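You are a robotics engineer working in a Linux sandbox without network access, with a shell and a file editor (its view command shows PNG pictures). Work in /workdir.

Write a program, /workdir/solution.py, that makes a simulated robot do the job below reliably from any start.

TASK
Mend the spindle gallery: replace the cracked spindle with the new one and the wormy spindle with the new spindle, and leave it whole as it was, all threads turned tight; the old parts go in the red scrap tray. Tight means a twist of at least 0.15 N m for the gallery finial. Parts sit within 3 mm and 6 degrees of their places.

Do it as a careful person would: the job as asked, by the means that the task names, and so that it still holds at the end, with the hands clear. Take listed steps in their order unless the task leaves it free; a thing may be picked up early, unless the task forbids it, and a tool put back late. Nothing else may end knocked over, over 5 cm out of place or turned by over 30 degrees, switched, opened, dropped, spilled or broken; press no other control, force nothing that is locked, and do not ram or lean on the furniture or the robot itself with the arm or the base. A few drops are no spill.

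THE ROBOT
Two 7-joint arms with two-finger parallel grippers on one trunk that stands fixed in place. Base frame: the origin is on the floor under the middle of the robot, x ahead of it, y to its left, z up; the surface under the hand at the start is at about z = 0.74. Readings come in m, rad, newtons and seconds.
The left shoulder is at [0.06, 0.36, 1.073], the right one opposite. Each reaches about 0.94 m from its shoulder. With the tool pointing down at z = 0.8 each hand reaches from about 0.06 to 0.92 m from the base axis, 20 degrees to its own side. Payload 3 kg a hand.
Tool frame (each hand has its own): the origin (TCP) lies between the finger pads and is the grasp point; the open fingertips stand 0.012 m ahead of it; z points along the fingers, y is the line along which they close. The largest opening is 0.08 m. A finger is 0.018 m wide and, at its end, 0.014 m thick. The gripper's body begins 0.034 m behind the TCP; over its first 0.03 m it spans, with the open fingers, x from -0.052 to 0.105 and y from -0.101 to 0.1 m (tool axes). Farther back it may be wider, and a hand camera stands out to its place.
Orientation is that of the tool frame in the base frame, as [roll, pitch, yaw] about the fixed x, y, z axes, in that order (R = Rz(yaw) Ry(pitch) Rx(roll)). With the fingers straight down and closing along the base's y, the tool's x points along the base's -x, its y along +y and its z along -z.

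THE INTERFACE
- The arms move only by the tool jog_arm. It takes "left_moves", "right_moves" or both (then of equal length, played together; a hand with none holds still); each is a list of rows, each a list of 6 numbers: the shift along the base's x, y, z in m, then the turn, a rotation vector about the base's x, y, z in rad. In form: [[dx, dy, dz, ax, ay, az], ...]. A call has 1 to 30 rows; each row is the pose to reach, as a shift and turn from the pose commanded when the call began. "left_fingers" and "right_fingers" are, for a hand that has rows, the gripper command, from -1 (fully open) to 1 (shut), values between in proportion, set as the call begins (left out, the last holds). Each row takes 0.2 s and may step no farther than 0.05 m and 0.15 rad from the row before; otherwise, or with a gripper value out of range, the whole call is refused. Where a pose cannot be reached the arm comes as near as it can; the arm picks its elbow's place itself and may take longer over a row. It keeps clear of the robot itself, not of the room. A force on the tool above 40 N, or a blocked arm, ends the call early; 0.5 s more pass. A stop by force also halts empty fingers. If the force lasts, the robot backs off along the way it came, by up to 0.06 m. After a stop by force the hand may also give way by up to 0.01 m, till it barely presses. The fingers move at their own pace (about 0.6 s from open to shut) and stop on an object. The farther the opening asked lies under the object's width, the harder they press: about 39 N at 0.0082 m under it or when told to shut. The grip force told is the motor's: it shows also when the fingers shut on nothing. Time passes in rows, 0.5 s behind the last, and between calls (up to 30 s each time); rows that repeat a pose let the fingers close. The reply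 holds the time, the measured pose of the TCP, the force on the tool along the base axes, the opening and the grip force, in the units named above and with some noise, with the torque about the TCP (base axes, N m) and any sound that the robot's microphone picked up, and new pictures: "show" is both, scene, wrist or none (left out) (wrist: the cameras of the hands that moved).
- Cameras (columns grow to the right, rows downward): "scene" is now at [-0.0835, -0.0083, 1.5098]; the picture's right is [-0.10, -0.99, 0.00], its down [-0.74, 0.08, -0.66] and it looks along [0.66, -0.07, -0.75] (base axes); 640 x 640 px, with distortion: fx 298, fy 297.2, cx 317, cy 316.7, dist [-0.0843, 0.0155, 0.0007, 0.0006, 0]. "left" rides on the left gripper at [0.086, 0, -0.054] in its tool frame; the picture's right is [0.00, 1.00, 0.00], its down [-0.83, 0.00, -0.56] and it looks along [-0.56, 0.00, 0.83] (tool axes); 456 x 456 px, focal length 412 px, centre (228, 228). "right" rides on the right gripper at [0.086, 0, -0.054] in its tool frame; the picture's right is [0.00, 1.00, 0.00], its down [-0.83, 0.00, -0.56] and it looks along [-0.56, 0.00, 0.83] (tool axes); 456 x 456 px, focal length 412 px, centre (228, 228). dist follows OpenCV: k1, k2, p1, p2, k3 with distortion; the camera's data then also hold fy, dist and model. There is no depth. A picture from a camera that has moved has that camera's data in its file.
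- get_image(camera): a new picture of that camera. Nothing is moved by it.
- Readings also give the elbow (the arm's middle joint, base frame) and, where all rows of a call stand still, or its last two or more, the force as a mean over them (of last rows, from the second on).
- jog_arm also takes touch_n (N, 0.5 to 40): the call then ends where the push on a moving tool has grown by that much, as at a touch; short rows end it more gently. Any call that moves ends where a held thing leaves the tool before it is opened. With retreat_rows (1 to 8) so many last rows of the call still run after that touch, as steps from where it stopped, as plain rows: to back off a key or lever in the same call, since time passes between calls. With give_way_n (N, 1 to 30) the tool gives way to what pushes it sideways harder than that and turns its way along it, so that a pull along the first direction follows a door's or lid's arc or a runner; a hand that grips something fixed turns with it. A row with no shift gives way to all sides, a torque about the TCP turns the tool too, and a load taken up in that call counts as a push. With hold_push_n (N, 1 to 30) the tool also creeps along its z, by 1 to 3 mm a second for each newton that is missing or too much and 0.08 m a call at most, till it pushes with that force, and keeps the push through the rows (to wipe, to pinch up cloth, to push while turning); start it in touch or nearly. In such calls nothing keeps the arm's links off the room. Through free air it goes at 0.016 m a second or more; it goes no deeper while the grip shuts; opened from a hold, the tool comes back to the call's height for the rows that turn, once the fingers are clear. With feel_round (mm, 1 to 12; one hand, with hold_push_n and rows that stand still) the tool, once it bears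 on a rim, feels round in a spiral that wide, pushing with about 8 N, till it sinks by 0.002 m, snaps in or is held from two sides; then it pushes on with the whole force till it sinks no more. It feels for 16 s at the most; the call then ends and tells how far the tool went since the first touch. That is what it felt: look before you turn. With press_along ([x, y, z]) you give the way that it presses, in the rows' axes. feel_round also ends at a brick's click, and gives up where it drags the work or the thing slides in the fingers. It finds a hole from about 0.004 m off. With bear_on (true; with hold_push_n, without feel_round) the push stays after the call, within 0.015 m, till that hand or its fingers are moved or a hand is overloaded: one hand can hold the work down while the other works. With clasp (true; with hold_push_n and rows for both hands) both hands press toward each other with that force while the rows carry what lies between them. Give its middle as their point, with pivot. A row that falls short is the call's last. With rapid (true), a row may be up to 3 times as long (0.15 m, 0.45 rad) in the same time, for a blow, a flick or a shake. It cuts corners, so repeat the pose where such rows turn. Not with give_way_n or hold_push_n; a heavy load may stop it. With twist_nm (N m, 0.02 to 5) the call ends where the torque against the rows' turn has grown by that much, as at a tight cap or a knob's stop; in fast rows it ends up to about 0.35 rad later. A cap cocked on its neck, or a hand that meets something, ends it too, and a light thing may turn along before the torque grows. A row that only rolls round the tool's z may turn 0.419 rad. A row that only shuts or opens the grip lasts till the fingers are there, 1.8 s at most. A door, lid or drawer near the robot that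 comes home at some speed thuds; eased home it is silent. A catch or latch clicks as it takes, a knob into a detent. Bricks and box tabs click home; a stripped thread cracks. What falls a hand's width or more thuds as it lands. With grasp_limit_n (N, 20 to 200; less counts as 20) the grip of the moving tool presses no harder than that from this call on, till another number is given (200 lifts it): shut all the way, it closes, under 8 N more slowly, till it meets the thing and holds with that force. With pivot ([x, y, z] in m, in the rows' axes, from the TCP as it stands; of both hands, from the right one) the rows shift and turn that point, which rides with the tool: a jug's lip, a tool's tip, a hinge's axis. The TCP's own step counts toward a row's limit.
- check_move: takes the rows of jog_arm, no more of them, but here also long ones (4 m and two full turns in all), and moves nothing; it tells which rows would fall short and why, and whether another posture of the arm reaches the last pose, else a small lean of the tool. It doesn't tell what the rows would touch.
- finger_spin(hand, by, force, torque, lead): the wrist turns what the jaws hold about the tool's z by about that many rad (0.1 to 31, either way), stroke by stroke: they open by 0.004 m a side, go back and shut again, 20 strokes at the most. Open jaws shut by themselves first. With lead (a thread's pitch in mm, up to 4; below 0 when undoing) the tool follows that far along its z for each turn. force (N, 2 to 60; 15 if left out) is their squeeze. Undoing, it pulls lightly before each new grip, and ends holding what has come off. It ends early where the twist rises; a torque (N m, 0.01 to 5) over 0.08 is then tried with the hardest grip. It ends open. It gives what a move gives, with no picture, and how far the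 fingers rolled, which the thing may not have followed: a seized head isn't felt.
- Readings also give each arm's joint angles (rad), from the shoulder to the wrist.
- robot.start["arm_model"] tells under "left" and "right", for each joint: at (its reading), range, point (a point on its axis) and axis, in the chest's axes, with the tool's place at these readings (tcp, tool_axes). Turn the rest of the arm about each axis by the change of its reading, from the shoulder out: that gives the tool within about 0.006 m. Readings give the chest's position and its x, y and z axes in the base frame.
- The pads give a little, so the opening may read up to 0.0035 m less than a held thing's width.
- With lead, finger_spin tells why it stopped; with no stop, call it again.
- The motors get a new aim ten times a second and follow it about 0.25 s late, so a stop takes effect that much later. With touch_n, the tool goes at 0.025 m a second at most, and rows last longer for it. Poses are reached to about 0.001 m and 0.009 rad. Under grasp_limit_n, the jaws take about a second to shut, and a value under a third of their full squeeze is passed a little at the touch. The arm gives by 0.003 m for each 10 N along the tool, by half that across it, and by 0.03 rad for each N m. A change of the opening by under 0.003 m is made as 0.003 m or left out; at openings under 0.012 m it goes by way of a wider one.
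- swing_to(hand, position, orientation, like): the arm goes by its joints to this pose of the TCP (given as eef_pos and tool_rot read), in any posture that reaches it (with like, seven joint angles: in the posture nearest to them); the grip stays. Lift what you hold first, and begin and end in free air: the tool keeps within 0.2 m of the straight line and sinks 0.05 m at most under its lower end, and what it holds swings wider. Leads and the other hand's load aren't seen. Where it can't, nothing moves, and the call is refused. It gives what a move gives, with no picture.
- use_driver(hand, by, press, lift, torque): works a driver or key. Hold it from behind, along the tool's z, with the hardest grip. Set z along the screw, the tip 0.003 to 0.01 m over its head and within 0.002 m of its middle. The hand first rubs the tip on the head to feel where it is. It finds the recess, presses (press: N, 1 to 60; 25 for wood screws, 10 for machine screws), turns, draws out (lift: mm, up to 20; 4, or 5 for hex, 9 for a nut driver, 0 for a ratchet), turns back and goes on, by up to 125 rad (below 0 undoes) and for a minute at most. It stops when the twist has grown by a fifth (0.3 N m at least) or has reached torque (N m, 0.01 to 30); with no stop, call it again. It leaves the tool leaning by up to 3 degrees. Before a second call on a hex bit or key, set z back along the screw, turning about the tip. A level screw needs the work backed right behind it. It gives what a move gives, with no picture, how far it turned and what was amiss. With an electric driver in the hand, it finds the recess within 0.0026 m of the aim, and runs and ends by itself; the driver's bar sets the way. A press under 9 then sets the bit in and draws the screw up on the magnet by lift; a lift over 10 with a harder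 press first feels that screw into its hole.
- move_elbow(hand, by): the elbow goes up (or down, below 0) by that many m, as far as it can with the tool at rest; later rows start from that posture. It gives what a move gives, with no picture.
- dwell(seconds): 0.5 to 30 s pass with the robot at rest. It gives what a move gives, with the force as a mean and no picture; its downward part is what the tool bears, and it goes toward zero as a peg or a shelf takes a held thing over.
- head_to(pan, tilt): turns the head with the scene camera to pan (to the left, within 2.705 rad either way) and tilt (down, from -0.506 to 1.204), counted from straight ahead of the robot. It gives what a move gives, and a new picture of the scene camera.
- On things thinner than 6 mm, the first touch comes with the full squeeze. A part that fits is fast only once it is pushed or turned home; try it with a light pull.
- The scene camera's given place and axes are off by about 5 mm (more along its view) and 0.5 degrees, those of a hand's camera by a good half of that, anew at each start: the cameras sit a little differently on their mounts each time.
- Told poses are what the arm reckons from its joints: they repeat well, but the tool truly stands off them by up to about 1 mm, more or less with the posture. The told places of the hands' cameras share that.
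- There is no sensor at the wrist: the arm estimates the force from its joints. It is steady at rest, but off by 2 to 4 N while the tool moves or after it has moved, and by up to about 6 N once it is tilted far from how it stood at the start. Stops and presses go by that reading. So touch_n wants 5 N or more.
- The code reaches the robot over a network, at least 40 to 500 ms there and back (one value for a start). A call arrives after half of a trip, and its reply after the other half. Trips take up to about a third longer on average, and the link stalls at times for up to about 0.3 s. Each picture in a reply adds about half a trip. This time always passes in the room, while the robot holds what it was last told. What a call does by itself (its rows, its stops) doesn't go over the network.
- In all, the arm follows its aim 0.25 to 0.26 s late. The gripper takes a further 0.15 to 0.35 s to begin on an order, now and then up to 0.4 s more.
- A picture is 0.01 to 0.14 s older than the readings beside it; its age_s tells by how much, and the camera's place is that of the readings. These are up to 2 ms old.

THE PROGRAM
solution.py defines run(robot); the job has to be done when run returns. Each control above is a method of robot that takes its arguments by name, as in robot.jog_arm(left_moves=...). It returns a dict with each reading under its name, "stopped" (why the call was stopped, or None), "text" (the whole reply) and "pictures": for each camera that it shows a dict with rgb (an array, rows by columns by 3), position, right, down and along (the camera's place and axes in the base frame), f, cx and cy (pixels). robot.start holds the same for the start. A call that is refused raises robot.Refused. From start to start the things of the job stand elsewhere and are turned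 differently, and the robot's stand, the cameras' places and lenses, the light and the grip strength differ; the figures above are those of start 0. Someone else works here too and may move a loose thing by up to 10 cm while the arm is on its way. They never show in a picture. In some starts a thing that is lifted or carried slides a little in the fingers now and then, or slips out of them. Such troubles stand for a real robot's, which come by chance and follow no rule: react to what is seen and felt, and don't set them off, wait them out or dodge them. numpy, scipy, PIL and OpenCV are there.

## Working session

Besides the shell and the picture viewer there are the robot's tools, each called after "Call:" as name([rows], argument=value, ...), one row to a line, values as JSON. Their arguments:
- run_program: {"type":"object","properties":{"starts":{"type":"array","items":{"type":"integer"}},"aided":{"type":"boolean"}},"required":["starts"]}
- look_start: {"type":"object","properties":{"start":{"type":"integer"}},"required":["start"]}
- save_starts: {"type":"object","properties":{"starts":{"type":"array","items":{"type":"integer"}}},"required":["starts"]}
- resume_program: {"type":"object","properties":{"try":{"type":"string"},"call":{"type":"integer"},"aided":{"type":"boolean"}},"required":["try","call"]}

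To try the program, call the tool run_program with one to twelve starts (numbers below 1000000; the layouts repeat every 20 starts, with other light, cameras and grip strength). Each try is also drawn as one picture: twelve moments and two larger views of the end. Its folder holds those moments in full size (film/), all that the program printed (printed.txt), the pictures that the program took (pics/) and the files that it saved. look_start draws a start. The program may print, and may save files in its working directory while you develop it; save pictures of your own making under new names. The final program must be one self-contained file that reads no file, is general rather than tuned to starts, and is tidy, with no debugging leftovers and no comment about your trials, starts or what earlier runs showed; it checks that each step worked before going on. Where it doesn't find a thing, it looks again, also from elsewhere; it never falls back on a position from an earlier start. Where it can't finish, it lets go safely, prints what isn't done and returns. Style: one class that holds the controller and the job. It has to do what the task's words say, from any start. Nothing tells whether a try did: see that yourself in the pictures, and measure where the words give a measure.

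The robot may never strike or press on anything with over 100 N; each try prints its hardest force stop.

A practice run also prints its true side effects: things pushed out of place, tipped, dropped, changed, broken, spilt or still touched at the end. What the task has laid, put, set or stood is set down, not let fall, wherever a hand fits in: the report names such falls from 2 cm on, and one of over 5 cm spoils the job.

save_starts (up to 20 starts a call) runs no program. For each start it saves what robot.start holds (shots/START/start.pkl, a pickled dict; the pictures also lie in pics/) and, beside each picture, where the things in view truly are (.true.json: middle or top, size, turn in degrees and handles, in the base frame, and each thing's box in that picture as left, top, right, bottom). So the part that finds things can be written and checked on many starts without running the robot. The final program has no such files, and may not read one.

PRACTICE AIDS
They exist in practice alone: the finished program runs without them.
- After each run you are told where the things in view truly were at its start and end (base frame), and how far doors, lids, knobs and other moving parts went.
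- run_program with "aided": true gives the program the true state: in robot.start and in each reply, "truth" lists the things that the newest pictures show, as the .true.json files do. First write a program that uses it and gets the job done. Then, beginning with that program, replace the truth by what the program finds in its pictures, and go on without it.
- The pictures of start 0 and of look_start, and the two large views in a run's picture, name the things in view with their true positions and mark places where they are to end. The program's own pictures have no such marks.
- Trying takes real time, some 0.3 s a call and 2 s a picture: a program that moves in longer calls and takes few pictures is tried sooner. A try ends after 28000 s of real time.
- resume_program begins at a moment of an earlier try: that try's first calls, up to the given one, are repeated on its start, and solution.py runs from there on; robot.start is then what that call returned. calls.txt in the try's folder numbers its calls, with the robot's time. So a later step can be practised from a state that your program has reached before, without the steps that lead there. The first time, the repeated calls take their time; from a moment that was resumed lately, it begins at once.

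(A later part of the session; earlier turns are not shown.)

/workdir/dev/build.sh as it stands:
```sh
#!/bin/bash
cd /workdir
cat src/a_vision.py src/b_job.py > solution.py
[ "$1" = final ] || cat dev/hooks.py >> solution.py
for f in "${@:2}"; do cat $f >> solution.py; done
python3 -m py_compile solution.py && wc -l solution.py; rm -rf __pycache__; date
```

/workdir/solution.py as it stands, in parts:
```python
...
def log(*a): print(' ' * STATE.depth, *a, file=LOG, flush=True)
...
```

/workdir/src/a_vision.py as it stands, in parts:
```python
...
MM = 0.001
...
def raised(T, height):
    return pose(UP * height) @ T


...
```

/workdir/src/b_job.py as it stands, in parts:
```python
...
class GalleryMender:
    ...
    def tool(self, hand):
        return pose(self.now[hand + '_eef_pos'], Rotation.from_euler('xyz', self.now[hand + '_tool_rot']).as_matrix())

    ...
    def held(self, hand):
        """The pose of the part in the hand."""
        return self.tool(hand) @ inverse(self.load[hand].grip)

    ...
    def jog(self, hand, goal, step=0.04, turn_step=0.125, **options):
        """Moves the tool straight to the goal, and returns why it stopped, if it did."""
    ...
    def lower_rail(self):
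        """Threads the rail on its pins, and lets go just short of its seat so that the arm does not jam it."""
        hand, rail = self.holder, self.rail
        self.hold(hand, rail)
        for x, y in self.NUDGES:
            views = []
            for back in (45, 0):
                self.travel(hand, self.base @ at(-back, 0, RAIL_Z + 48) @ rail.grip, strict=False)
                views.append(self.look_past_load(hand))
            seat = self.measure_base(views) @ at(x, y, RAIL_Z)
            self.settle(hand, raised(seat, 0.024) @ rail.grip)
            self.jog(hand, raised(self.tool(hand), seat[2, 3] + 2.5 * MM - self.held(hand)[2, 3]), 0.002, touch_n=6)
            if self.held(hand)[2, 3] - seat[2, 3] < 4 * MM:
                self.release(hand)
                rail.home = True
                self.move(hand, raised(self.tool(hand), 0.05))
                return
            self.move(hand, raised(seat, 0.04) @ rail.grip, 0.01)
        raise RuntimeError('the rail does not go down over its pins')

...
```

```bash
cd /workdir && python3 - <<'EOF'
p='src/b_job.py'; s=open(p).read()
old="            self.jog(hand, raised(self.tool(hand), seat[2, 3] + 2.5 * MM - self.held(hand)[2, 3]), 0.002, touch_n=6)\n            if self.held(hand)[2, 3] - seat[2, 3] < 4 * MM:"
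new="            self.jog(hand, raised(self.tool(hand), seat[2, 3] + 2 * MM - self.held(hand)[2, 3]), 0.003, touch_n=8)\n            if self.held(hand)[2, 3] - seat[2, 3] < 4.5 * MM:"
assert old in s; s=s.replace(old,new)
open(p,'w').write(s)
EOF
cp src/b_job.py dev/b_job_v28.py; awk 'length>120' src/*.py; dev/build.sh dev
for r in 145 149 155; do echo == $r; grep -n -E "slipped|left the tool|< find|> lower_rail|> remove_rail|> release right|< load" runs/041_start$r/log.txt | sed -E 's/ F \[.*!!/ !!/' | cut -c1-170 | grep -v "lean 0.[347]"; done
```

```text
1849 solution.py
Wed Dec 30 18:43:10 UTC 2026
== 145
288:    > release right
291: > remove_rail
548:      #239 590.4s jog_ l n16  -> [0.478, 0.3183, 1.0685] [3.136, 0.126, 3.142] !! stopped in row 3 (right hand): the held thing left the tool; the commanded pose is n
773:  > lower_rail
804:     < find <[ 0.7662 -0.6034  0.7468] h-179.5 t1.0>
828:       #331 751.4s jog_ r n7 {'touch_n': 20} -> [0.7672, -0.6048, 0.7853] [3.14, 0.0, -1.559] !! stopped in row 7 (right hand): the held thing left the tool; the comm
830:     XX pick_up the top rail slipped out of the right hand
833:  > lower_rail
867:     < find <[ 0.7624 -0.6061  0.7471] h-179.7 t176.0>
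922:   < load <[ 0.7239 -0.0527  0.9173] h-0.2 t0.4> tcp in part [0.0013 0.0004 0.0085] lean 0.001
951:   < load <[ 0.7698 -0.0519  0.9157] h-0.1 t0.0> tcp in part [0.0014 0.0001 0.0088] lean 0.002
969:   > release right
== 149
248:    > release right
251: > remove_rail
268:    #139 427.5s jog_ r n7 {'touch_n': 15} -> [0.7192, -0.0562, 0.9027] [-3.138, 0.0, -1.565] !! stopped in row 7 (right hand): the held thing left the tool; the comma
270:  XX remove_rail the top rail slipped out of the right hand
272: > remove_rail
301:    < find <[ 0.7202 -0.0567  0.8695] h0.2 t179.9>
326:    #169 483.1s jog_ r n22  -> [0.7206, -0.1645, 0.9175] [-3.14, 0.005, -1.569] !! heard: thud stopped in row 5 (right hand): the held thing left the tool; the comman
328:  XX remove_rail the top rail slipped out of the right hand
330: > remove_rail
360:    < find <[ 0.829  -0.0993  0.7476] h-179.6 t0.2>
391:     > release right
426:    < find <[ 0.7202 -0.6038  0.7467] h-179.5 t176.8>
732:    < load <[ 0.6193 -0.0893  0.8003] h0.1 t1.0> tcp in part [ 0.0008 -0.0005  0.0825] lean 0.692
910:  > lower_rail
942:   < load <[ 0.6737 -0.0518  0.9171] h-0.1 t0.1> tcp in part [ 0.0001 -0.0001  0.0088] lean 0.002
971:   < load <[ 0.7198 -0.0542  0.9178] h-0.0 t0.4> tcp in part [ 0.0002 -0.0002  0.0091] lean 0.002
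988:   > release right
== 155
247:    > release right
250: > remove_rail
273:    #143 500.5s jog_ r n9 {'touch_n': 8} -> [0.7213, -0.6065, 0.7928] [3.142, 0.0, -1.567] !! stopped in row 9 (right hand): the held thing left the tool; the command
275:  XX remove_rail the top rail slipped out of the right hand
277: > remove_rail
341:    < load <[0.6201 0.0156 0.8002] h0.2 t0.3> tcp in part [ 0.0008 -0.0004  0.082 ] lean 0.694
551:    < load <[ 0.6178 -0.0919  0.8004] h-0.5 t0.8> tcp in part [ 0.     -0.0011  0.0834] lean 0.695
733:  > lower_rail
763:     < find <[ 0.7259 -0.6058  0.7474] h-178.7 t175.5>
818:   < load <[ 0.6758 -0.0553  0.9164] h0.0 t0.3> tcp in part [-0.0007 -0.0006  0.0073] lean -0.000
847:   < load <[ 0.7187 -0.0544  0.9176] h0.0 t0.2> tcp in part [-0.0005 -0.0005  0.0067] lean -0.000
894:   < load <[ 0.6757 -0.0582  0.9194] h0.1 t2.2> tcp in part [-0.0009  0.0002  0.0045] lean -0.000
923:   < load <[ 0.7197 -0.0561  0.9174] h0.2 t0.3> tcp in part [-0.0009 -0.      0.0049] lean -0.000
941:   > release right
```

Call:
run_program(starts=[155,156,157,158,159,160,161,162,163,164], aided=true)

```text
start 155: the program ran to its end; ended at 1034 s after 384 calls; force stops 0; side effects: none; picture: runs/046_start155/film.png
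truly, at the start (base frame, m): spindle middle [0.565, 0.135, 0.808], turned -90.0 degrees; spindle middle [0.72, -0.003, 0.818], turned -90.0 degrees; spindle middle [0.565, 0.075, 0.808], turned -90.0 degrees; spindle middle [0.72, -0.157, 0.818], turned -90.0 degrees; top rail middle [0.72, -0.055, 0.869], turned -90.0 degrees; gallery finial middle [0.72, -0.055, 0.891], turned -90.0 degrees; cracked spindle middle [0.72, 0.047, 0.818], turned -90.0 degrees; wormy spindle middle [0.72, -0.107, 0.818], turned -90.0 degrees; scrap tray top [0.558, -0.238, 0.744], turned -90.0 degrees; red scrap tray middle [0.558, -0.238, 0.757], turned -90.0 degrees; red tape gun middle [0.664, 0.384, 0.769], turned 10.0 degrees; gallery base middle [0.72, -0.055, 0.817], turned -90.0 degrees
truly, at the end (base frame, m): spindle middle [0.721, -0.108, 0.818], turned -91.0 degrees; spindle middle [0.721, -0.004, 0.818], turned -89.0 degrees; spindle middle [0.721, 0.046, 0.818], turned -89.0 degrees; spindle middle [0.721, -0.158, 0.818], turned -91.0 degrees; top rail middle [0.72, -0.057, 0.869], turned -90.0 degrees; gallery finial middle [0.721, -0.056, 0.891], turned 144.0 degrees; cracked spindle middle [0.548, -0.213, 0.754], turned -30.0 degrees; wormy spindle middle [0.561, -0.252, 0.754], turned -30.0 degrees; scrap tray top [0.558, -0.238, 0.744], turned -90.0 degrees; red scrap tray middle [0.558, -0.238, 0.757], turned -90.0 degrees; brown carton right bottom flap middle [0.543, 0.605, 0.745], turned to -0.0 degrees (shut 90.0, open 0.0); red tape gun middle [0.664, 0.384, 0.769], turned 10.0 degrees; brown carton back bottom flap middle [0.539, 0.635, 0.751], turned to 0.0 degrees (shut 90.0, open 0.0)
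truly, parts that move: brown carton right bottom flap turns from 90 (shut) to 0 (open) degrees: -0 at the start, -0 to -0 on the way, -0 at the end; brown carton back bottom flap turns from 90 (shut) to 0 (open) degrees: 0 at the start, 0 to 0 on the way, 0 at the end
The gallery is mended.

start 156: the program ran to its end; ended at 1015 s after 369 calls; force stops 0; side effects: none; picture: runs/046_start156/film.png
truly, at the start (base frame, m): spindle middle [0.515, 0.135, 0.808], turned -90.0 degrees; spindle middle [0.67, -0.003, 0.818], turned -90.0 degrees; spindle middle [0.515, 0.075, 0.808], turned -90.0 degrees; spindle middle [0.67, -0.157, 0.818], turned -90.0 degrees; top rail middle [0.67, -0.055, 0.869], turned -90.0 degrees; gallery finial middle [0.67, -0.055, 0.891], turned -90.0 degrees; cracked spindle middle [0.67, 0.047, 0.818], turned -90.0 degrees; wormy spindle middle [0.67, -0.107, 0.818], turned -90.0 degrees; scrap tray top [0.51, -0.176, 0.744], turned -90.0 degrees; red scrap tray middle [0.51, -0.176, 0.757], turned -90.0 degrees; gallery base middle [0.67, -0.055, 0.817], turned -90.0 degrees; red tape gun middle [0.614, 0.384, 0.769], turned 10.0 degrees
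truly, at the end (base frame, m): spindle middle [0.669, -0.106, 0.818], turned -91.0 degrees; spindle middle [0.67, -0.002, 0.818], turned -90.0 degrees; spindle middle [0.67, 0.048, 0.818], turned -90.0 degrees; spindle middle [0.669, -0.157, 0.818], turned -90.0 degrees; top rail middle [0.67, -0.054, 0.869], turned -90.0 degrees; gallery finial middle [0.67, -0.054, 0.891], turned -133.0 degrees; cracked spindle middle [0.502, -0.149, 0.754], turned -29.0 degrees; wormy spindle middle [0.514, -0.194, 0.754], turned -30.0 degrees; scrap tray top [0.51, -0.176, 0.744], turned -90.0 degrees; red tape gun middle [0.614, 0.384, 0.769], turned 10.0 degrees; brown carton right bottom flap middle [0.493, 0.605, 0.745], turned to -0.0 degrees (shut 90.0, open 0.0); brown carton back bottom flap middle [0.489, 0.635, 0.751], turned to 0.0 degrees (shut 90.0, open 0.0); red scrap tray middle [0.51, -0.176, 0.757], turned -90.0 degrees; brown carton back wall middle [0.58, 0.635, 0.751], turned to 178.0 degrees (shut 90.0, open 0.0)
truly, parts that move: brown carton right bottom flap turns from 90 (shut) to 0 (open) degrees: -0 at the start, -0 to -0 on the way, -0 at the end; brown carton back bottom flap turns from 90 (shut) to 0 (open) degrees: 0 at the start, 0 to 0 on the way, 0 at the end; brown carton back wall turns from 90 (shut) to 0 (open) degrees: 178 at the start, 178 to 178 on the way, 178 at the end
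The gallery is mended.

start 157: the program ran to its end; ended at 894 s after 351 calls; force stops 0; side effects: none; picture: runs/046_start157/film.png
truly, at the start (base frame, m): spindle middle [0.515, 0.235, 0.808], turned -90.0 degrees; spindle middle [0.67, 0.097, 0.818], turned -90.0 degrees; spindle middle [0.515, 0.175, 0.808], turned -90.0 degrees; spindle middle [0.67, -0.057, 0.818], turned -90.0 degrees; top rail middle [0.67, 0.045, 0.869], turned -90.0 degrees; gallery finial middle [0.67, 0.045, 0.891], turned -90.0 degrees; cracked spindle middle [0.67, 0.147, 0.818], turned -90.0 degrees; wormy spindle middle [0.67, -0.007, 0.818], turned -90.0 degrees; scrap tray top [0.503, -0.034, 0.744], turned -84.0 degrees; red tape gun middle [0.614, 0.484, 0.769], turned 10.0 degrees; red scrap tray middle [0.503, -0.034, 0.757], turned -84.0 degrees; gallery base middle [0.67, 0.045, 0.817], turned -90.0 degrees; brown carton right wall middle [0.58, 0.705, 0.745], turned to 2.0 degrees (shut 90.0, open 0.0); brown carton right bottom flap middle [0.493, 0.705, 0.745], turned to -0.0 degrees (shut 90.0, open 0.0)
truly, at the end (base frame, m): spindle middle [0.67, -0.008, 0.818], turned -91.0 degrees; spindle middle [0.67, 0.096, 0.818], turned -91.0 degrees; spindle middle [0.67, 0.146, 0.818], turned -93.0 degrees; spindle middle [0.67, -0.058, 0.818], turned -91.0 degrees; top rail middle [0.67, 0.044, 0.869], turned -90.0 degrees; gallery finial middle [0.67, 0.044, 0.891], turned 125.0 degrees; cracked spindle middle [0.505, -0.017, 0.754], turned -145.0 degrees; wormy spindle middle [0.482, -0.059, 0.754], turned -159.0 degrees; scrap tray top [0.503, -0.034, 0.744], turned -84.0 degrees; red tape gun middle [0.614, 0.484, 0.769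], turned 10.0 degrees
truly, parts that move: brown carton right wall turns from 90 (shut) to 0 (open) degrees: 2 at the start, 2 to 2 on the way, 2 at the end; brown carton right bottom flap turns from 90 (shut) to 0 (open) degrees: -0 at the start, -0 to -0 on the way, -0 at the end
The gallery is mended.

start 158: the program ran to its end; ended at 930 s after 382 calls; force stops 0; side effects: none; picture: runs/046_start158/film.png
truly, at the start (base frame, m): spindle middle [0.515, 0.135, 0.808], turned -90.0 degrees; spindle middle [0.67, -0.003, 0.818], turned -90.0 degrees; spindle middle [0.515, 0.075, 0.808], turned -90.0 degrees; spindle middle [0.67, -0.157, 0.818], turned -90.0 degrees; top rail middle [0.67, -0.055, 0.869], turned -90.0 degrees; gallery finial middle [0.67, -0.055, 0.891], turned -90.0 degrees; cracked spindle middle [0.67, 0.047, 0.818], turned -90.0 degrees; wormy spindle middle [0.67, -0.107, 0.818], turned -90.0 degrees; scrap tray top [0.501, -0.204, 0.744], turned -83.0 degrees; red tape gun middle [0.614, 0.384, 0.769], turned 10.0 degrees; red scrap tray middle [0.501, -0.204, 0.757], turned -83.0 degrees; gallery base middle [0.67, -0.055, 0.817], turned -90.0 degrees; spindle gallery leaflet middle [0.888, 0.045, 0.873], turned -76.0 degrees
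truly, at the end (base frame, m): spindle middle [0.67, -0.106, 0.818], turned -90.0 degrees; spindle middle [0.669, -0.002, 0.818], turned -90.0 degrees; spindle middle [0.669, 0.049, 0.818], turned -89.0 degrees; spindle middle [0.67, -0.156, 0.818], turned -82.0 degrees; top rail middle [0.67, -0.054, 0.869], turned -90.0 degrees; gallery finial middle [0.669, -0.054, 0.891], turned 152.0 degrees; cracked spindle middle [0.502, -0.217, 0.754], turned 51.0 degrees; wormy spindle middle [0.496, -0.179, 0.754], turned 52.0 degrees; scrap tray top [0.501, -0.204, 0.744], turned -83.0 degrees; red tape gun middle [0.614, 0.384, 0.769], turned 10.0 degrees; brown carton right bottom flap middle [0.492, 0.605, 0.745], turned to -0.0 degrees (shut 90.0, open 0.0); red scrap tray middle [0.501, -0.204, 0.757], turned -83.0 degrees; brown carton back bottom flap middle [0.488, 0.635, 0.751], turned to 0.0 degrees (shut 90.0, open 0.0); brown carton back wall middle [0.58, 0.635, 0.751], turned to 178.0 degrees (shut 90.0, open 0.0)
truly, parts that move: brown carton right bottom flap turns from 90 (shut) to 0 (open) degrees: -0 at the start, -0 to -0 on the way, -0 at the end; brown carton back bottom flap turns from 90 (shut) to 0 (open) degrees: 0 at the start, 0 to 0 on the way, 0 at the end; brown carton right wall turns from 90 (shut) to 0 (open) degrees: 2 at the start, 2 to 2 on the way, 2 at the end; brown carton back wall turns from 90 (shut) to 0 (open) degrees: 178 at the start, 178 to 178 on the way, 178 at the end
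The gallery is mended.

start 159: the program ran to its end; ended at 976 s after 372 calls; force stops 0; side effects: none; picture: runs/046_start159/film.png
truly, at the start (base frame, m): spindle middle [0.465, 0.185, 0.808], turned -90.0 degrees; spindle middle [0.62, 0.047, 0.818], turned -90.0 degrees; spindle middle [0.465, 0.125, 0.808], turned -90.0 degrees; spindle middle [0.62, -0.107, 0.818], turned -90.0 degrees; top rail middle [0.62, -0.005, 0.869], turned -90.0 degrees; gallery finial middle [0.62, -0.005, 0.891], turned -90.0 degrees; cracked spindle middle [0.62, 0.097, 0.818], turned -90.0 degrees; wormy spindle middle [0.62, -0.057, 0.818], turned -90.0 degrees; scrap tray top [0.464, -0.131, 0.744], turned -77.0 degrees; gallery base middle [0.62, -0.005, 0.817], turned -90.0 degrees; red scrap tray middle [0.464, -0.131, 0.757], turned -77.0 degrees; spindle gallery leaflet middle [0.819, 0.091, 0.873], turned -82.0 degrees; red tape gun middle [0.564, 0.434, 0.769], turned 10.0 degrees
truly, at the end (base frame, m): spindle middle [0.62, -0.057, 0.818], turned -95.0 degrees; spindle middle [0.621, 0.048, 0.818], turned -93.0 degrees; spindle middle [0.621, 0.098, 0.818], turned -101.0 degrees; spindle middle [0.62, -0.106, 0.818], turned -88.0 degrees; top rail middle [0.62, -0.004, 0.869], turned -90.0 degrees; gallery finial middle [0.62, -0.004, 0.891], turned 136.0 degrees; cracked spindle middle [0.462, -0.131, 0.754], turned 23.0 degrees; wormy spindle middle [0.437, -0.145, 0.754], turned -152.0 degrees; scrap tray top [0.464, -0.131, 0.744], turned -77.0 degrees; red tape gun middle [0.564, 0.434, 0.769], turned 10.0 degrees; brown carton right bottom flap middle [0.442, 0.655, 0.745], turned to -0.0 degrees (shut 90.0, open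 0.0); brown carton back bottom flap middle [0.438, 0.685, 0.751], turned to 0.0 degrees (shut 90.0, open 0.0); brown carton right wall middle [0.53, 0.655, 0.745], turned to 2.0 degrees (shut 90.0, open 0.0)
truly, parts that move: brown carton right bottom flap turns from 90 (shut) to 0 (open) degrees: -0 at the start, -0 to -0 on the way, -0 at the end; brown carton back bottom flap turns from 90 (shut) to 0 (open) degrees: 0 at the start, 0 to 0 on the way, 0 at the end; brown carton right wall turns from 90 (shut) to 0 (open) degrees: 2 at the start, 2 to 2 on the way, 2 at the end
The gallery is mended.

start 160: the program ran to its end; ended at 940 s after 360 calls; force stops 0; side effects: none; picture: runs/046_start160/film.png
truly, at the start (base frame, m): spindle middle [0.515, 0.185, 0.808], turned -90.0 degrees; spindle middle [0.67, 0.047, 0.818], turned -90.0 degrees; spindle middle [0.515, 0.125, 0.808], turned -90.0 degrees; spindle middle [0.67, -0.107, 0.818], turned -90.0 degrees; top rail middle [0.67, -0.005, 0.869], turned -90.0 degrees; gallery finial middle [0.67, -0.005, 0.891], turned -90.0 degrees; cracked spindle middle [0.67, 0.097, 0.818], turned -90.0 degrees; wormy spindle middle [0.67, -0.057, 0.818], turned -90.0 degrees; scrap tray top [0.497, -0.109, 0.744], turned -90.0 degrees; red scrap tray middle [0.497, -0.109, 0.757], turned -90.0 degrees; gallery base middle [0.67, -0.005, 0.817], turned -90.0 degrees; spindle gallery leaflet middle [0.837, -0.047, 0.873], turned -93.0 degrees; red tape gun middle [0.614, 0.434, 0.769], turned 10.0 degrees
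truly, at the end (base frame, m): spindle middle [0.67, -0.058, 0.818], turned -100.0 degrees; spindle middle [0.67, 0.046, 0.818], turned -89.0 degrees; spindle middle [0.67, 0.096, 0.818], turned -90.0 degrees; spindle middle [0.669, -0.108, 0.818], turned -90.0 degrees; top rail middle [0.67, -0.006, 0.869], turned -90.0 degrees; gallery finial middle [0.67, -0.005, 0.891], turned -120.0 degrees; cracked spindle middle [0.499, -0.096, 0.754], turned -150.0 degrees; wormy spindle middle [0.472, -0.129, 0.754], turned -166.0 degrees; scrap tray top [0.497, -0.109, 0.744], turned -90.0 degrees; red tape gun middle [0.614, 0.434, 0.769], turned 10.0 degrees; brown carton right bottom flap middle [0.492, 0.655, 0.745], turned to -0.0 degrees (shut 90.0, open 0.0)
truly, parts that move: brown carton right bottom flap turns from 90 (shut) to 0 (open) degrees: -0 at the start, -0 to -0 on the way, -0 at the end; brown carton back bottom flap turns from 90 (shut) to 0 (open) degrees: 0 at the start, 0 to 0 on the way, 0 at the end
The gallery is mended.

start 161: the program ran to its end; ended at 1041 s after 369 calls; force stops 0; side effects: none; picture: runs/046_start161/film.png
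truly, at the start (base frame, m): spindle middle [0.515, 0.135, 0.808], turned -90.0 degrees; spindle middle [0.67, -0.003, 0.818], turned -90.0 degrees; spindle middle [0.515, 0.075, 0.808], turned -90.0 degrees; spindle middle [0.67, -0.157, 0.818], turned -90.0 degrees; top rail middle [0.67, -0.055, 0.869], turned -90.0 degrees; gallery finial middle [0.67, -0.055, 0.891], turned -90.0 degrees; cracked spindle middle [0.67, 0.047, 0.818], turned -90.0 degrees; wormy spindle middle [0.67, -0.107, 0.818], turned -90.0 degrees; scrap tray top [0.512, -0.159, 0.744], turned -85.0 degrees; red scrap tray middle [0.512, -0.159, 0.757], turned -85.0 degrees; red tape gun middle [0.614, 0.384, 0.769], turned 10.0 degrees; gallery base middle [0.67, -0.055, 0.817], turned -90.0 degrees
truly, at the end (base frame, m): spindle middle [0.67, -0.107, 0.818], turned -91.0 degrees; spindle middle [0.671, -0.004, 0.818], turned -91.0 degrees; spindle middle [0.671, 0.047, 0.818], turned -90.0 degrees; spindle middle [0.67, -0.158, 0.818], turned -91.0 degrees; top rail middle [0.669, -0.055, 0.869], turned -90.0 degrees; gallery finial middle [0.67, -0.056, 0.891], turned -31.0 degrees; cracked spindle middle [0.505, -0.167, 0.754], turned -20.0 degrees; wormy spindle middle [0.489, -0.128, 0.754], turned -22.0 degrees; scrap tray top [0.512, -0.159, 0.744], turned -85.0 degrees; red tape gun middle [0.614, 0.384, 0.769], turned 10.0 degrees; brown carton right bottom flap middle [0.493, 0.605, 0.745], turned to -0.0 degrees (shut 90.0, open 0.0); brown carton back bottom flap middle [0.489, 0.635, 0.751], turned to 0.0 degrees (shut 90.0, open 0.0); brown carton right wall middle [0.58, 0.605, 0.745], turned to 2.0 degrees (shut 90.0, open 0.0); red scrap tray middle [0.512,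 -0.159, 0.757], turned -85.0 degrees; brown carton back wall middle [0.58, 0.635, 0.751], turned to 178.0 degrees (shut 90.0, open 0.0)
truly, parts that move: brown carton right bottom flap turns from 90 (shut) to 0 (open) degrees: -0 at the start, -0 to -0 on the way, -0 at the end; brown carton back bottom flap turns from 90 (shut) to 0 (open) degrees: 0 at the start, 0 to 0 on the way, 0 at the end; brown carton right wall turns from 90 (shut) to 0 (open) degrees: 2 at the start, 2 to 2 on the way, 2 at the end; brown carton back wall turns from 90 (shut) to 0 (open) degrees: 178 at the start, 178 to 178 on the way, 178 at the end
The gallery is mended.

start 162: the program ran to its end; ended at 1009 s after 405 calls; force stops 0; side effects: none; picture: runs/046_start162/film.png
truly, at the start (base frame, m): spindle middle [0.565, 0.085, 0.808], turned -90.0 degrees; spindle middle [0.72, -0.053, 0.818], turned -90.0 degrees; spindle middle [0.565, 0.025, 0.808], turned -90.0 degrees; spindle middle [0.72, -0.207, 0.818], turned -90.0 degrees; top rail middle [0.72, -0.105, 0.869], turned -90.0 degrees; gallery finial middle [0.72, -0.105, 0.891], turned -90.0 degrees; cracked spindle middle [0.72, -0.003, 0.818], turned -90.0 degrees; wormy spindle middle [0.72, -0.157, 0.818], turned -90.0 degrees; scrap tray top [0.557, -0.152, 0.744], turned 167.0 degrees; red tape gun middle [0.664, 0.334, 0.769], turned 10.0 degrees; red scrap tray middle [0.557, -0.152, 0.757], turned 167.0 degrees; gallery base middle [0.72, -0.105, 0.817], turned -90.0 degrees
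truly, at the end (base frame, m): spindle middle [0.719, -0.158, 0.818], turned -90.0 degrees; spindle middle [0.72, -0.053, 0.818], turned -90.0 degrees; spindle middle [0.721, -0.003, 0.818], turned -95.0 degrees; spindle middle [0.72, -0.208, 0.818], turned -90.0 degrees; top rail middle [0.72, -0.106, 0.869], turned -90.0 degrees; gallery finial middle [0.72, -0.105, 0.891], turned 133.0 degrees; cracked spindle middle [0.541, -0.146, 0.754], turned -57.0 degrees; wormy spindle middle [0.589, -0.162, 0.754], turned 137.0 degrees; scrap tray top [0.557, -0.152, 0.744], turned 167.0 degrees; brown carton right bottom flap middle [0.543, 0.555, 0.745], turned to -0.0 degrees (shut 90.0, open 0.0); brown carton back bottom flap middle [0.539, 0.585, 0.751], turned to 0.0 degrees (shut 90.0, open 0.0); red tape gun middle [0.664, 0.334, 0.769], turned 10.0 degrees; brown carton back wall middle [0.63, 0.585, 0.751], turned to 178.0 degrees (shut 90.0, open 0.0)
truly, parts that move: brown carton right bottom flap turns from 90 (shut) to 0 (open) degrees: -0 at the start, -0 to -0 on the way, -0 at the end; brown carton back bottom flap turns from 90 (shut) to 0 (open) degrees: 0 at the start, 0 to 0 on the way, 0 at the end; brown carton back wall turns from 90 (shut) to 0 (open) degrees: 178 at the start, 178 to 178 on the way, 178 at the end
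Setback: the top rail slipped out of the right hand.
The gallery is mended.

start 163: the program ran to its end; ended at 912 s after 376 calls; force stops 0; side effects: none; picture: runs/046_start163/film.png
truly, at the start (base frame, m): spindle middle [0.515, 0.135, 0.808], turned -90.0 degrees; spindle middle [0.67, -0.003, 0.818], turned -90.0 degrees; spindle middle [0.515, 0.075, 0.808], turned -90.0 degrees; spindle middle [0.67, -0.157, 0.818], turned -90.0 degrees; top rail middle [0.67, -0.055, 0.869], turned -90.0 degrees; gallery finial middle [0.67, -0.055, 0.891], turned -90.0 degrees; cracked spindle middle [0.67, 0.047, 0.818], turned -90.0 degrees; wormy spindle middle [0.67, -0.107, 0.818], turned -90.0 degrees; scrap tray top [0.495, -0.081, 0.744], turned -78.0 degrees; gallery base middle [0.67, -0.055, 0.817], turned -90.0 degrees; red tape gun middle [0.614, 0.384, 0.769], turned 10.0 degrees; red scrap tray middle [0.495, -0.081, 0.757], turned -78.0 degrees
truly, at the end (base frame, m): spindle middle [0.669, -0.107, 0.818], turned -90.0 degrees; spindle middle [0.669, -0.003, 0.818], turned -90.0 degrees; spindle middle [0.669, 0.048, 0.818], turned -91.0 degrees; spindle middle [0.669, -0.156, 0.818], turned -90.0 degrees; top rail middle [0.67, -0.055, 0.869], turned -90.0 degrees; gallery finial middle [0.669, -0.054, 0.891], turned 149.0 degrees; cracked spindle middle [0.5, -0.083, 0.754], turned -136.0 degrees; wormy spindle middle [0.478, -0.109, 0.754], turned -153.0 degrees; scrap tray top [0.495, -0.081, 0.744], turned -78.0 degrees; red tape gun middle [0.614, 0.384, 0.769], turned 10.0 degrees; brown carton right bottom flap middle [0.492, 0.605, 0.745], turned to -0.0 degrees (shut 90.0, open 0.0); brown carton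 back bottom flap middle [0.488, 0.635, 0.751], turned to 0.0 degrees (shut 90.0, open 0.0); brown carton back wall middle [0.58, 0.635, 0.751], turned to 178.0 degrees (shut 90.0, open 0.0)
truly, parts that move: brown carton right bottom flap turns from 90 (shut) to 0 (open) degrees: -0 at the start, -0 to -0 on the way, -0 at the end; brown carton back bottom flap turns from 90 (shut) to 0 (open) degrees: 0 at the start, 0 to 0 on the way, 0 at the end; brown carton back wall turns from 90 (shut) to 0 (open) degrees: 178 at the start, 178 to 178 on the way, 178 at the end
The top rail slipped out of the right hand; it will be picked up again.
The gallery is mended.

start 164: the program ran to its end; ended at 988 s after 364 calls; force stops 0; side effects: none; picture: runs/046_start164/film.png
truly, at the start (base frame, m): spindle middle [0.465, 0.235, 0.808], turned -90.0 degrees; spindle middle [0.62, 0.097, 0.818], turned -90.0 degrees; spindle middle [0.465, 0.175, 0.808], turned -90.0 degrees; spindle middle [0.62, -0.057, 0.818], turned -90.0 degrees; top rail middle [0.62, 0.045, 0.869], turned -90.0 degrees; gallery finial middle [0.62, 0.045, 0.891], turned -90.0 degrees; cracked spindle middle [0.62, 0.147, 0.818], turned -90.0 degrees; wormy spindle middle [0.62, -0.007, 0.818], turned -90.0 degrees; scrap tray top [0.47, -0.081, 0.744], turned -86.0 degrees; red tape gun middle [0.564, 0.484, 0.769], turned 10.0 degrees; gallery base middle [0.62, 0.045, 0.817], turned -90.0 degrees; red scrap tray middle [0.47, -0.081, 0.757], turned -86.0 degrees
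truly, at the end (base frame, m): spindle middle [0.619, -0.007, 0.818], turned -93.0 degrees; spindle middle [0.62, 0.098, 0.818], turned -92.0 degrees; spindle middle [0.62, 0.148, 0.818], turned -91.0 degrees; spindle middle [0.619, -0.057, 0.818], turned -100.0 degrees; top rail middle [0.62, 0.045, 0.869], turned -90.0 degrees; gallery finial middle [0.62, 0.045, 0.891], turned 1.0 degrees; cracked spindle middle [0.459, -0.086, 0.754], turned -160.0 degrees; wormy spindle middle [0.489, -0.102, 0.754], turned -176.0 degrees; scrap tray top [0.47, -0.081, 0.744], turned -86.0 degrees; red tape gun middle [0.564, 0.484, 0.769], turned 10.0 degrees
The gallery is mended.
```

```bash
cd /workdir && python3 - <<'EOF'
import glob,re
for f in sorted(glob.glob('runs/046_*/log.txt')):
    t=open(f).read(); a=t.rindex('> lower_rail'); b=t.index('> release right',a)
    tries=len(re.findall(r"touch_n': 8",t[a:b])); touched='force on the tool changed' in t[a:b].split("touch_n': 8")[-1]
    c=t.rindex('> turn_finial_hard'); pat=r'finial \[(.*?)\] y(-?\d+)'
    before=re.findall(pat,t[:c])[-1]; after=re.findall(pat,t[c:])
    spin=re.findall(r"fing r n0 \{'by': 31.*!!(.*)",t)[-1]
    print(f[9:17],'rail tries',tries,'touch',touched,'| finial yaw',before[1],'->',after[-1][1] if after else None,'| twist stop' if 'twist at the wrist' in spin else '| '+spin, 'resisted' if 'torque grew' in t[c:] else 'NOT')
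EOF
dev/build.sh final && python3 - <<'EOF'
import ast,re,collections
src=open('/workdir/solution.py').read(); tree=ast.parse(src)
words=collections.Counter(re.findall(r'[A-Za-z_]\w*',src))
names=set()
for n in ast.walk(tree):
    if isinstance(n,(ast.FunctionDef,ast.ClassDef)): names.add(n.name)
    if isinstance(n,ast.Name) and isinstance(n.ctx,ast.Store): names.add(n.id)
    if isinstance(n,ast.Attribute) and isinstance(n.ctx,ast.Store): names.add(n.attr)
    if isinstance(n,ast.alias): names.add(n.asname or n.name)
print('used once:',[n for n in names if words[n]<2])
for fn in ast.walk(tree):
    if isinstance(fn,ast.FunctionDef):
        st={n.id for n in ast.walk(fn) if isinstance(n,ast.Name) and isinstance(n.ctx,ast.Store)}|{a.arg for a in fn.args.args}
        ld={n.id for n in ast.walk(fn) if isinstance(n,ast.Name) and isinstance(n.ctx,ast.Load)}
        if st-ld-{'_','self'}: print(fn.name,st-ld-{'_','self'})
print('classes',[n.name for n in tree.body if isinstance(n,ast.ClassDef)])
EOF
grep -n -i -E "truth|open\(|pickle|debug|todo|trial|start [0-9]|imwrite|\.save" solution.py; grep -n "print(" solution.py | cut -c1-150; awk 'length>120' solution.py
```

```text
start155 rail tries 2 touch False | finial yaw 145 -> 144 | twist stop resisted
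start156 rail tries 1 touch False | finial yaw -133 -> -133 | twist stop resisted
start157 rail tries 1 touch False | finial yaw 128 -> 125 | twist stop resisted
start158 rail tries 1 touch False | finial yaw 152 -> 152 | twist stop resisted
start159 rail tries 1 touch False | finial yaw 137 -> 136 | twist stop resisted
start160 rail tries 1 touch False | finial yaw -119 -> -120 |  fingers rolled: 7.243 strokes: 5 stopped: it turns too hard, or the strokes slip, at about 0.29 N m resisted
start161 rail tries 2 touch False | finial yaw -31 -> -31 | twist stop resisted
start162 rail tries 2 touch False | finial yaw 133 -> 133 | twist stop resisted
start163 rail tries 1 touch False | finial yaw 149 -> 149 | twist stop resisted
start164 rail tries 1 touch False | finial yaw 3 -> 1 | twist stop resisted
1754 solution.py
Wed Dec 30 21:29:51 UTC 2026
used once: ['__init__']
classes ['GalleryMender']
814:                print(f'The {part.name} slipped out of the {hand} hand; it will be picked up again.')
1692:                print(f'Setback: {setback}.')
1748:            print(f'Giving up: {trouble}.')
1750:        print('Not done: ' + '; '.join(self.undone) + '.' if self.undone else 'The gallery is mended.')
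```

```bash
cd /workdir && wc -l solution.py && python -c "import ast;ast.parse(open('solution.py').read());print('ok')" && grep -n -i "truth\|open(\|pickle" solution.py | head; md5sum solution.py; cp solution.py dev/solution_final_v1.py
```

```text
1754 solution.py
ok
a945030bca573c92bf3863313079af91  solution.py
```

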